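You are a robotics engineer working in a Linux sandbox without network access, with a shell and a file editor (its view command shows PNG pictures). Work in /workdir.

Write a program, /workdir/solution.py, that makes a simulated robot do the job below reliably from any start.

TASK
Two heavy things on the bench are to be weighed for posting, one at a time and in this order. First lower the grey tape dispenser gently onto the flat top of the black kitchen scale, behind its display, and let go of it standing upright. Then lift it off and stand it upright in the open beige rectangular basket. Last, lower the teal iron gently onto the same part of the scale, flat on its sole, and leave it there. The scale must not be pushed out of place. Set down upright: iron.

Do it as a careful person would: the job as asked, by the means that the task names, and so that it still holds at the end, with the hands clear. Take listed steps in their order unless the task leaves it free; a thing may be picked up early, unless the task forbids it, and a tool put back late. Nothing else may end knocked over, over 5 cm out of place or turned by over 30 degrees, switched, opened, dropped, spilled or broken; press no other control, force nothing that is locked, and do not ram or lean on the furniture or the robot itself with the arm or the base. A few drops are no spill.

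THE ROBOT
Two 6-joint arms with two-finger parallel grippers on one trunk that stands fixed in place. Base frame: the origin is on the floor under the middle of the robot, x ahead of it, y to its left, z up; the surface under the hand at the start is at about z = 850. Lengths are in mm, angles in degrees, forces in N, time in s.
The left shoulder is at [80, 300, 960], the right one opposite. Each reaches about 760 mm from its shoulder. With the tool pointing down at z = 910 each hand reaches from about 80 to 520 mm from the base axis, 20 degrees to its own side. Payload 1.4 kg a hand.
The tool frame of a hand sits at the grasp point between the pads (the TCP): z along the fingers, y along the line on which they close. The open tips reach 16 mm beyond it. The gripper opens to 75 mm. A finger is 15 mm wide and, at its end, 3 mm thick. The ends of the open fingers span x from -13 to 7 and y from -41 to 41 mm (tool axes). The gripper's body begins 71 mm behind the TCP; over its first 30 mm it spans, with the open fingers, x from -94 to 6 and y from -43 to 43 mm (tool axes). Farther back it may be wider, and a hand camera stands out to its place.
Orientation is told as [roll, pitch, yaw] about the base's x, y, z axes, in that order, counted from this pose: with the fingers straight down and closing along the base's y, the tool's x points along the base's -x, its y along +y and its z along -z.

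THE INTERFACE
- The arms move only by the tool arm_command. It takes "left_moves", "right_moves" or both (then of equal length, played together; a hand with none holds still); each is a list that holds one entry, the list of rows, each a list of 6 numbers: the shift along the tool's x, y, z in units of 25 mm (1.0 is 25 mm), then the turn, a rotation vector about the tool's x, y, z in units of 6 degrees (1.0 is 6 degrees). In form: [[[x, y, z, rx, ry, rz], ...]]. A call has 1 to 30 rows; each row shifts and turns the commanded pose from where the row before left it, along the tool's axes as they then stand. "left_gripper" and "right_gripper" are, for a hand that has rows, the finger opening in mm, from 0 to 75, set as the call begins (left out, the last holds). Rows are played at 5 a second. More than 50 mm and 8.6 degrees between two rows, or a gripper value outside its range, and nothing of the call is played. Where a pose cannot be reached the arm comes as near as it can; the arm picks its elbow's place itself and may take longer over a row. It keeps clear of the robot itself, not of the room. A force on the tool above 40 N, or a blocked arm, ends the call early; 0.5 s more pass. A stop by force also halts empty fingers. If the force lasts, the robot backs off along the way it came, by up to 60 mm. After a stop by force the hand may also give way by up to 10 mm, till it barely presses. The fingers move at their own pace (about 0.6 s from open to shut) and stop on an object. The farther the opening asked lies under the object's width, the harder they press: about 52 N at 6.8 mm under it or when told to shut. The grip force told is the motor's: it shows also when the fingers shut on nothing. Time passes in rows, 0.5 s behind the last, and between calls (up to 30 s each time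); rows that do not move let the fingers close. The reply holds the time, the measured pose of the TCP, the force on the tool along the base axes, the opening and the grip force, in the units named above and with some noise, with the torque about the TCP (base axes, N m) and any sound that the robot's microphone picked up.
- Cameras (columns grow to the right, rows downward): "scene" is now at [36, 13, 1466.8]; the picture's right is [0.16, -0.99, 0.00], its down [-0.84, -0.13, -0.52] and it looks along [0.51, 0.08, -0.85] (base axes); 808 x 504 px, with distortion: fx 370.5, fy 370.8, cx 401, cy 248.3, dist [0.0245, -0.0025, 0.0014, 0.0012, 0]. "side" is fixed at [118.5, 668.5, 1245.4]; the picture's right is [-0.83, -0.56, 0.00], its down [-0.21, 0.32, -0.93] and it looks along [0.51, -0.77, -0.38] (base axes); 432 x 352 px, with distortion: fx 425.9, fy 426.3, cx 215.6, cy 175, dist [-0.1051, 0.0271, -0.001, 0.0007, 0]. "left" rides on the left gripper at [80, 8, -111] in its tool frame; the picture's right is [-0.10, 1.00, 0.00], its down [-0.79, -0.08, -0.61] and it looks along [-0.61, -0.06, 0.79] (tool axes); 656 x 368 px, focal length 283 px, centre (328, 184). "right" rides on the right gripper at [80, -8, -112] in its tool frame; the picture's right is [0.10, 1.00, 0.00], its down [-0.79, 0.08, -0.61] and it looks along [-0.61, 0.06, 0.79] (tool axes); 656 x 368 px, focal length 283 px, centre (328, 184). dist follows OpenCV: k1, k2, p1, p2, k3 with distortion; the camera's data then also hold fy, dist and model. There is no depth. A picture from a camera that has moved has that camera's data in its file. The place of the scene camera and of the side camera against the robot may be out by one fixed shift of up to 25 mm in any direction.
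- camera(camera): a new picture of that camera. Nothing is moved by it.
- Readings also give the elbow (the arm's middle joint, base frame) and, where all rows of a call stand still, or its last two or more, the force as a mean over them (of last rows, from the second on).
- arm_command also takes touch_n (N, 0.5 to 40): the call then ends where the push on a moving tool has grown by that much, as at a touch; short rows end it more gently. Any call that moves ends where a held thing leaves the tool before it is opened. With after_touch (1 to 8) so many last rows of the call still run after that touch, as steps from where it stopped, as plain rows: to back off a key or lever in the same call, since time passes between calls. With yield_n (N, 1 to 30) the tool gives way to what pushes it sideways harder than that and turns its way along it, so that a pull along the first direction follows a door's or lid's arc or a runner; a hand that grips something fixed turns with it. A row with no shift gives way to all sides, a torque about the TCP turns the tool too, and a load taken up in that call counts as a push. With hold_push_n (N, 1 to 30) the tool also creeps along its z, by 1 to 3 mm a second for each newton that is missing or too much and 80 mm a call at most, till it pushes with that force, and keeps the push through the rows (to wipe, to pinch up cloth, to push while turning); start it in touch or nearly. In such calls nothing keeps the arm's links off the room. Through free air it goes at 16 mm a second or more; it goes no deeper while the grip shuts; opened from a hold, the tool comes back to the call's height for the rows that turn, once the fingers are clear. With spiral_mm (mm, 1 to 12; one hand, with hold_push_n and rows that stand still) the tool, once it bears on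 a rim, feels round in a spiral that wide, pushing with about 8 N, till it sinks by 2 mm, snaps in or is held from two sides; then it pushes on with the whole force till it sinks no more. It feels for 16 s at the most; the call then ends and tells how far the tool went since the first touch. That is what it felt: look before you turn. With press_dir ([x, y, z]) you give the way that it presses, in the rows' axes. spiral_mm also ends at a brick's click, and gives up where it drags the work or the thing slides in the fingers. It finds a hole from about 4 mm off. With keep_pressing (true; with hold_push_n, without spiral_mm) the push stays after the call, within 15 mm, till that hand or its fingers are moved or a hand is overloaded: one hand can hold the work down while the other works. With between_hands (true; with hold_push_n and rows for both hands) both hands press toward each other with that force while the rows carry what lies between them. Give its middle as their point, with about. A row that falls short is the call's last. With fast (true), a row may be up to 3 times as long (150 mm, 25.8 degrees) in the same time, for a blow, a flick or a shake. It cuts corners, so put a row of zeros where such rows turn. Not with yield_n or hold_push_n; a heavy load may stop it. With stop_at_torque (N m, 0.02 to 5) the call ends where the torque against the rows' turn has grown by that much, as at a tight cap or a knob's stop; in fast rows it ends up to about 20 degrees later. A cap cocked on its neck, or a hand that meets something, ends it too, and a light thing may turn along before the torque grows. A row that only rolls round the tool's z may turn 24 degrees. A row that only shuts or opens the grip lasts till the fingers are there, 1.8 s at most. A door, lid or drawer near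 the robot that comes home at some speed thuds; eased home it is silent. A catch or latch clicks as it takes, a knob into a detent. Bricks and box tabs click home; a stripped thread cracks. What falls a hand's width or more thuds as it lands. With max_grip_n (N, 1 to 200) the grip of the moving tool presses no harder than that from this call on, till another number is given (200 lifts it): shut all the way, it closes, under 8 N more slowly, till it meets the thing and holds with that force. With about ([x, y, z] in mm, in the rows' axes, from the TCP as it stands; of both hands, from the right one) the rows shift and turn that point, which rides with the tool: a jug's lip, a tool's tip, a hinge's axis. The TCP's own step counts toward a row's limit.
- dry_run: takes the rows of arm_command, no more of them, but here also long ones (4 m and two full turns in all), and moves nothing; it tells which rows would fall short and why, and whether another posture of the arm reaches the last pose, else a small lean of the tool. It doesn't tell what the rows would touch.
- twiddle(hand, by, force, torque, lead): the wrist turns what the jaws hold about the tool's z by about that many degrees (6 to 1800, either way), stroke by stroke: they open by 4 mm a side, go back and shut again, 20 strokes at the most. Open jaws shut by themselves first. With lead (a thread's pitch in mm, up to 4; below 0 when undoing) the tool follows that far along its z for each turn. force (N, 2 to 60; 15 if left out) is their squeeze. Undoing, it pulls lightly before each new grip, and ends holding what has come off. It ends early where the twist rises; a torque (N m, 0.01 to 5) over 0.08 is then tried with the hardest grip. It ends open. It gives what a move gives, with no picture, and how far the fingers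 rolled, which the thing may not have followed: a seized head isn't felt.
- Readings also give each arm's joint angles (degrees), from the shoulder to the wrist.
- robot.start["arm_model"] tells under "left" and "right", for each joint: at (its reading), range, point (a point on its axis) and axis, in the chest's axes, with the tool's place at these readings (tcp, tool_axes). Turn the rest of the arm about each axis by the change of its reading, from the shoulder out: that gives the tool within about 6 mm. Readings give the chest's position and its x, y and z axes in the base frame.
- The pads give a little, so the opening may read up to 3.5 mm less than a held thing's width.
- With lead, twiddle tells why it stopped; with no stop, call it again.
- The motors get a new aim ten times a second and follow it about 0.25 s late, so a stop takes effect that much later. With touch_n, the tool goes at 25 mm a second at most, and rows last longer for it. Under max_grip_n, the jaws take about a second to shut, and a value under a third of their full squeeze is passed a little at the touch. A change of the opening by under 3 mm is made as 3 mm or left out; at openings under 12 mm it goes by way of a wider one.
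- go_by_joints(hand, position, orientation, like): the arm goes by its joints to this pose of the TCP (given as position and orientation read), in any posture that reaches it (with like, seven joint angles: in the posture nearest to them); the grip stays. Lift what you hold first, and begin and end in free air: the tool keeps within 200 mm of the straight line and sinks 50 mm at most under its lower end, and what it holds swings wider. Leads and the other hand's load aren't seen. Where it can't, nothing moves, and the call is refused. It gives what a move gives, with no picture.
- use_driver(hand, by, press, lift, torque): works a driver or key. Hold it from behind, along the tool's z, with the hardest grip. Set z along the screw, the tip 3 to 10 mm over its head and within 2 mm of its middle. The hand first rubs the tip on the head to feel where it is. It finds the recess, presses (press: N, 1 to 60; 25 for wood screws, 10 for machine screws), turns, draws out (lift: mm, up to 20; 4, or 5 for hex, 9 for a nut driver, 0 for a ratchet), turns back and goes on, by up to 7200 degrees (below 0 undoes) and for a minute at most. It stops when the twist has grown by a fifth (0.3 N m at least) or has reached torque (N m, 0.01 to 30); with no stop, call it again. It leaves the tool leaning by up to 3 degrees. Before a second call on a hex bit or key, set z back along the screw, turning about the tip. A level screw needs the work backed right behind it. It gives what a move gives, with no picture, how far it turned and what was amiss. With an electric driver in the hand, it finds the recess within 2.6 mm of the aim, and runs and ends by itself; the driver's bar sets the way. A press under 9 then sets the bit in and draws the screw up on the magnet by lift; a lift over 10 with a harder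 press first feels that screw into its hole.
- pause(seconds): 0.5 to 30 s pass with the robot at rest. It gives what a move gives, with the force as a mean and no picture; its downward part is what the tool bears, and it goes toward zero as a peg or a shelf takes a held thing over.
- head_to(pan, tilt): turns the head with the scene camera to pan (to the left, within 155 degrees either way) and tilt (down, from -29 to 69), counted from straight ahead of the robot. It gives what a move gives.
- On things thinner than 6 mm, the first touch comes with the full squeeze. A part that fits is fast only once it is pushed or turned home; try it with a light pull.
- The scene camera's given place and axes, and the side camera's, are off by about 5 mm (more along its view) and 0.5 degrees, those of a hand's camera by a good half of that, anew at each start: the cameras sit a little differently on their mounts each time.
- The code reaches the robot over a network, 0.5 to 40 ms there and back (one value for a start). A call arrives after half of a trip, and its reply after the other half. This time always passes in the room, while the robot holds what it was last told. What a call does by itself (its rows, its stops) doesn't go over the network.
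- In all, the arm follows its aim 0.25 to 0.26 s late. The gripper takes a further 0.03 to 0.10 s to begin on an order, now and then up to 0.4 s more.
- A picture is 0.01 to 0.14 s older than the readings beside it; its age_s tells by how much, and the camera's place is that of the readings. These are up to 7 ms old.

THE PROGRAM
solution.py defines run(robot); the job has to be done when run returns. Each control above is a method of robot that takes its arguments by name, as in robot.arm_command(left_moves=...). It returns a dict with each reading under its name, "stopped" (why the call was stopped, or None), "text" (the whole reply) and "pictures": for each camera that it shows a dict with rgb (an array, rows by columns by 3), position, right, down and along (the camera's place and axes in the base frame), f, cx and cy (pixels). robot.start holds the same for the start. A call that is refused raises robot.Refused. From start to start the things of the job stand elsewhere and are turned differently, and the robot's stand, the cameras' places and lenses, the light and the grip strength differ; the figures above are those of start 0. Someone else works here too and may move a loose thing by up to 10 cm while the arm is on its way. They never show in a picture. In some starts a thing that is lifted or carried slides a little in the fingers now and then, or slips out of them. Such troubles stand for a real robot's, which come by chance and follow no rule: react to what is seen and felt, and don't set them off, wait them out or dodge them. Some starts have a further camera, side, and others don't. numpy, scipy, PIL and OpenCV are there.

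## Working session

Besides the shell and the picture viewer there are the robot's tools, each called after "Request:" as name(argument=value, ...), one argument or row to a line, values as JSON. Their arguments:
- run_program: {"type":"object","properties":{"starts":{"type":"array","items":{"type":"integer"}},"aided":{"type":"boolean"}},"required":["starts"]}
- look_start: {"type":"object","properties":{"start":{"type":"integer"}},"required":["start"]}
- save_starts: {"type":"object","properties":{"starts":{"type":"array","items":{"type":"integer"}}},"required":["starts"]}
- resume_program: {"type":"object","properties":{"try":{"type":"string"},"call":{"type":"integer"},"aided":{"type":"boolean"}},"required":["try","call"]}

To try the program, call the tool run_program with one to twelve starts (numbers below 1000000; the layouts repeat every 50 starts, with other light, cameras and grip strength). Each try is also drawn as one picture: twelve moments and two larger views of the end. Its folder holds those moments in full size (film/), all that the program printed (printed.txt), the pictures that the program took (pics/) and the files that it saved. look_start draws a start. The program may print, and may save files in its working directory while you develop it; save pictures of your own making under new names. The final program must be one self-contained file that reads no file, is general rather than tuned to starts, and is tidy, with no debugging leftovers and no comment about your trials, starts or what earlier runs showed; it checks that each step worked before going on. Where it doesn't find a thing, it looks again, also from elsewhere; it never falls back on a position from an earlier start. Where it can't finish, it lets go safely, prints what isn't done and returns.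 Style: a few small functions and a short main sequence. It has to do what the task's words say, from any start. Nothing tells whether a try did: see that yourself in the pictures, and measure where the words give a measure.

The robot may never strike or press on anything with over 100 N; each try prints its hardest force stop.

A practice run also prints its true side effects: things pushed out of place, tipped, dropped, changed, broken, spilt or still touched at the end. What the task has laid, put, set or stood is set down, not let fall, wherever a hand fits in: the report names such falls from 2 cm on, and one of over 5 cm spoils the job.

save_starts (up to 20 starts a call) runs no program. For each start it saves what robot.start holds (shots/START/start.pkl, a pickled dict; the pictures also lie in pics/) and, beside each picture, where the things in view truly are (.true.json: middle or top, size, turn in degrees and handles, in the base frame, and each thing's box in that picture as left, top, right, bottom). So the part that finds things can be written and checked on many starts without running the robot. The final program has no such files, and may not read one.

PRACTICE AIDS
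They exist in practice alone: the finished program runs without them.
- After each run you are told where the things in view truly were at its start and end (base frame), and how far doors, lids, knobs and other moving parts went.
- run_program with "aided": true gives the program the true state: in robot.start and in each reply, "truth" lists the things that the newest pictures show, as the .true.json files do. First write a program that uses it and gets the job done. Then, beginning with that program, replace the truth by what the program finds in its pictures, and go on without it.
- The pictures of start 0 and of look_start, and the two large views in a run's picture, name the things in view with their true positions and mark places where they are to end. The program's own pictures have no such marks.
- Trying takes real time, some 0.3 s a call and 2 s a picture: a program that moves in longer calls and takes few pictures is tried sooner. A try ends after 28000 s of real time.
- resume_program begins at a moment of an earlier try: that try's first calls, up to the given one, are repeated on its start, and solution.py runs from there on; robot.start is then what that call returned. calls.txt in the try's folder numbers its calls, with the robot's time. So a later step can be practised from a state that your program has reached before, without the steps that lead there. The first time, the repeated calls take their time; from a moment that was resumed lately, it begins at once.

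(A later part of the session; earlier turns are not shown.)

View /workdir/tmp/m1.png

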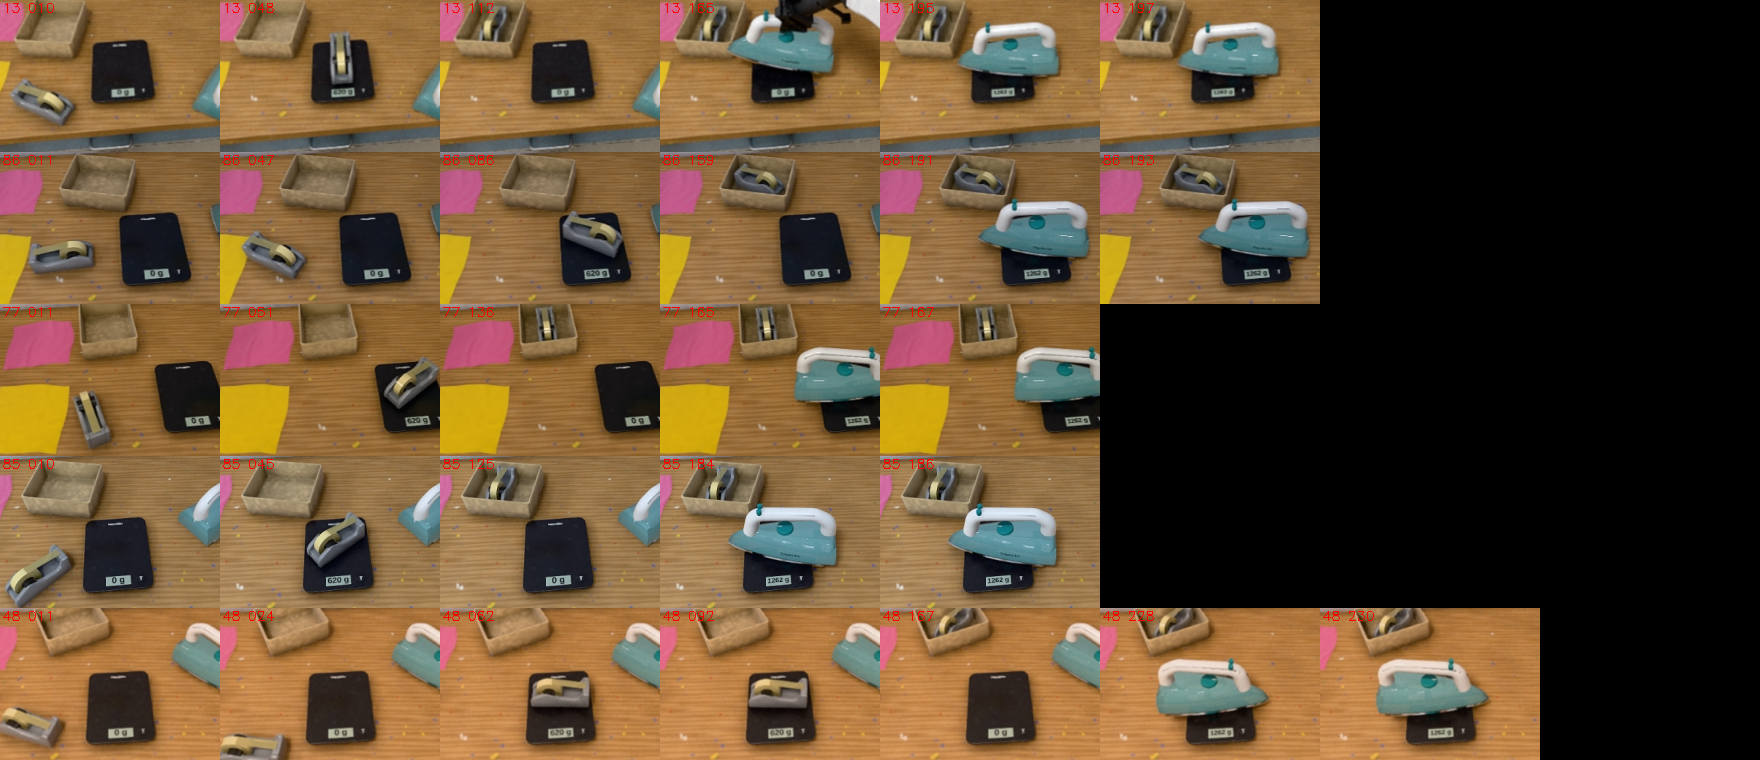

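View /workdir/tmp/m2.png

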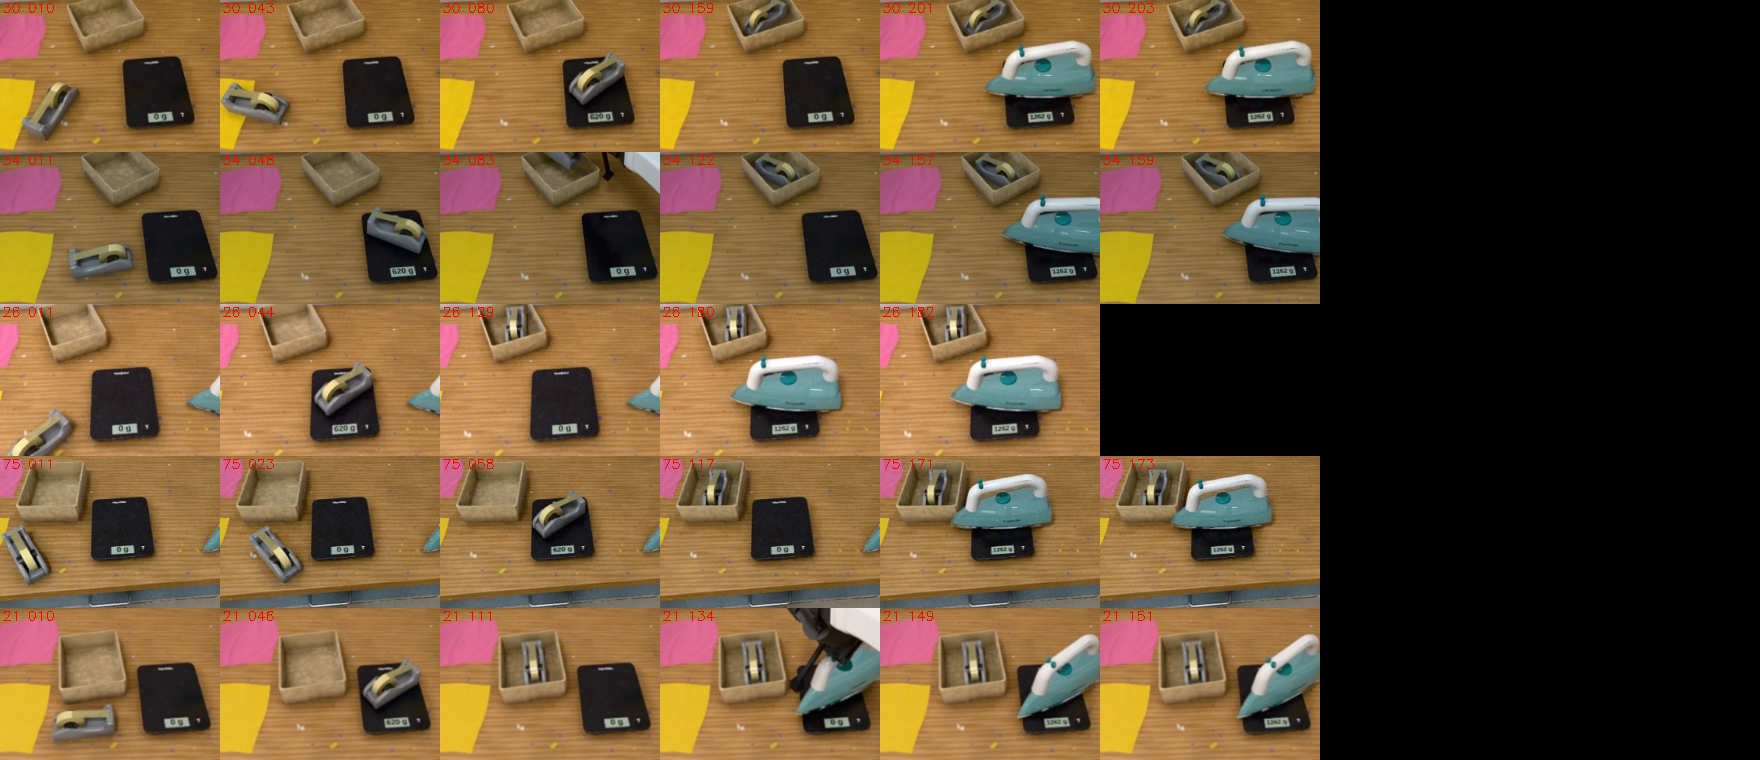

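```bash
cd /workdir && md5sum solution.py runs/072_*/solution.py; grep -n -i -E "left the tool|stopped" runs/072_start285648/calls.txt | head; sed -n 76,95p runs/072_start285648/calls.txt | cut -c1-260; grep -n -E "open\(|truth|DEBUG|imwrite|pickle" solution.py
```

```text
40529e7bec646b33b6c1ceb576862e95  solution.py
40529e7bec646b33b6c1ceb576862e95  runs/072_start137313/solution.py
40529e7bec646b33b6c1ceb576862e95  runs/072_start231086/solution.py
40529e7bec646b33b6c1ceb576862e95  runs/072_start256377/solution.py
40529e7bec646b33b6c1ceb576862e95  runs/072_start280185/solution.py
40529e7bec646b33b6c1ceb576862e95  runs/072_start285648/solution.py
40529e7bec646b33b6c1ceb576862e95  runs/072_start300330/solution.py
40529e7bec646b33b6c1ceb576862e95  runs/072_start522534/solution.py
40529e7bec646b33b6c1ceb576862e95  runs/072_start549426/solution.py
40529e7bec646b33b6c1ceb576862e95  runs/072_start640075/solution.py
40529e7bec646b33b6c1ceb576862e95  runs/072_start961121/solution.py
76 181.1 s camera
77 185.1 s arm_command
78 185.1 s camera
79 191.0 s arm_command
80 192.8 s arm_command
81 194.6 s arm_command
82 196.1 s arm_command
83 196.1 s camera
84 198.0 s arm_command
85 200.4 s arm_command
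86 200.4 s camera
87 201.7 s go_by_joints
88 202.4 s go_by_joints
89 203.2 s go_by_joints
90 204.0 s go_by_joints
91 204.8 s go_by_joints
92 205.6 s go_by_joints
93 206.3 s go_by_joints
94 207.1 s go_by_joints
95 207.9 s go_by_joints
```

View /workdir/runs/072_start285648/film.png

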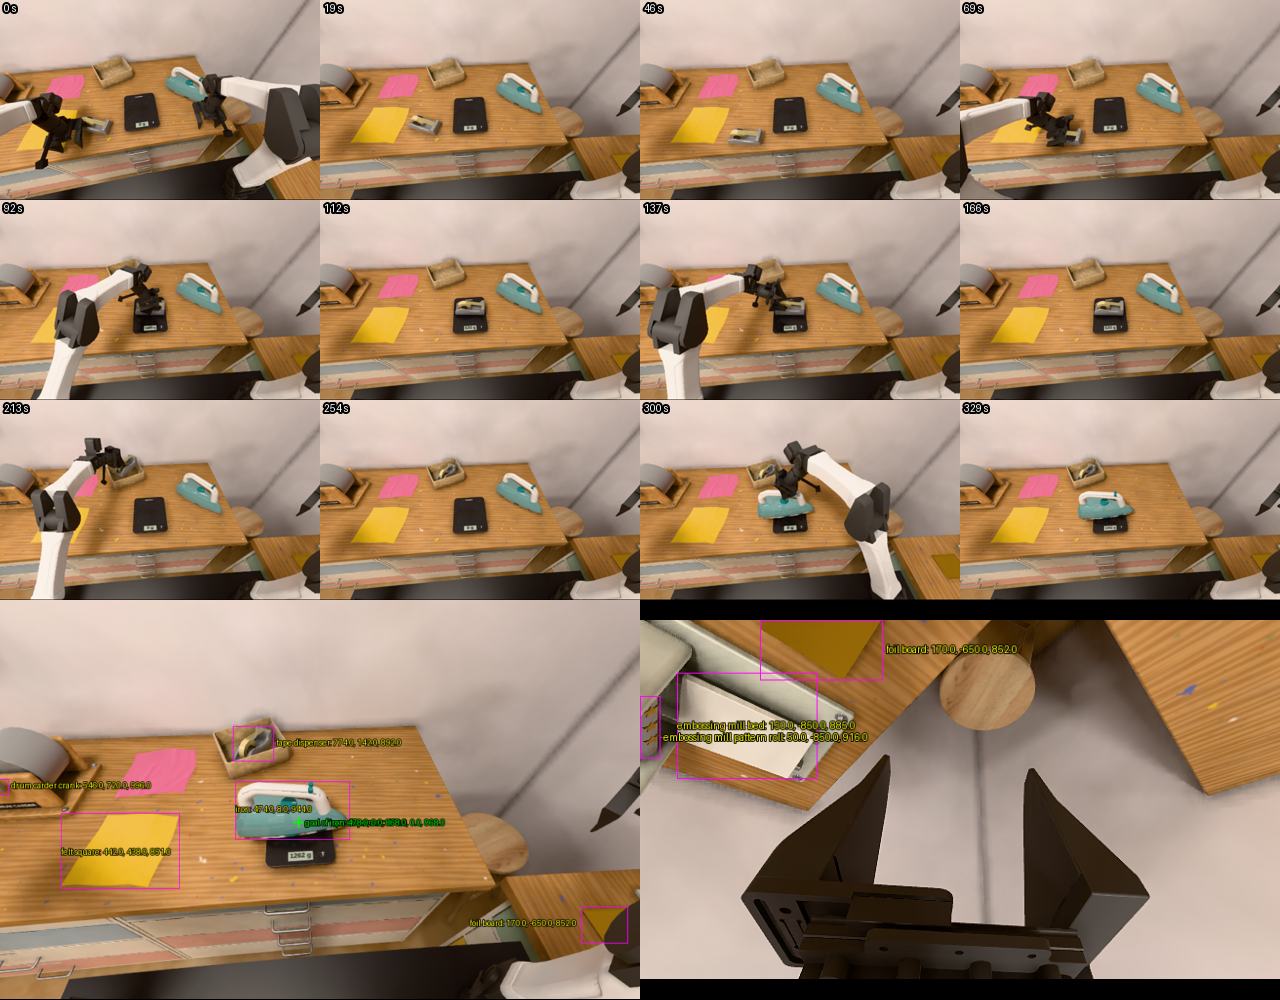

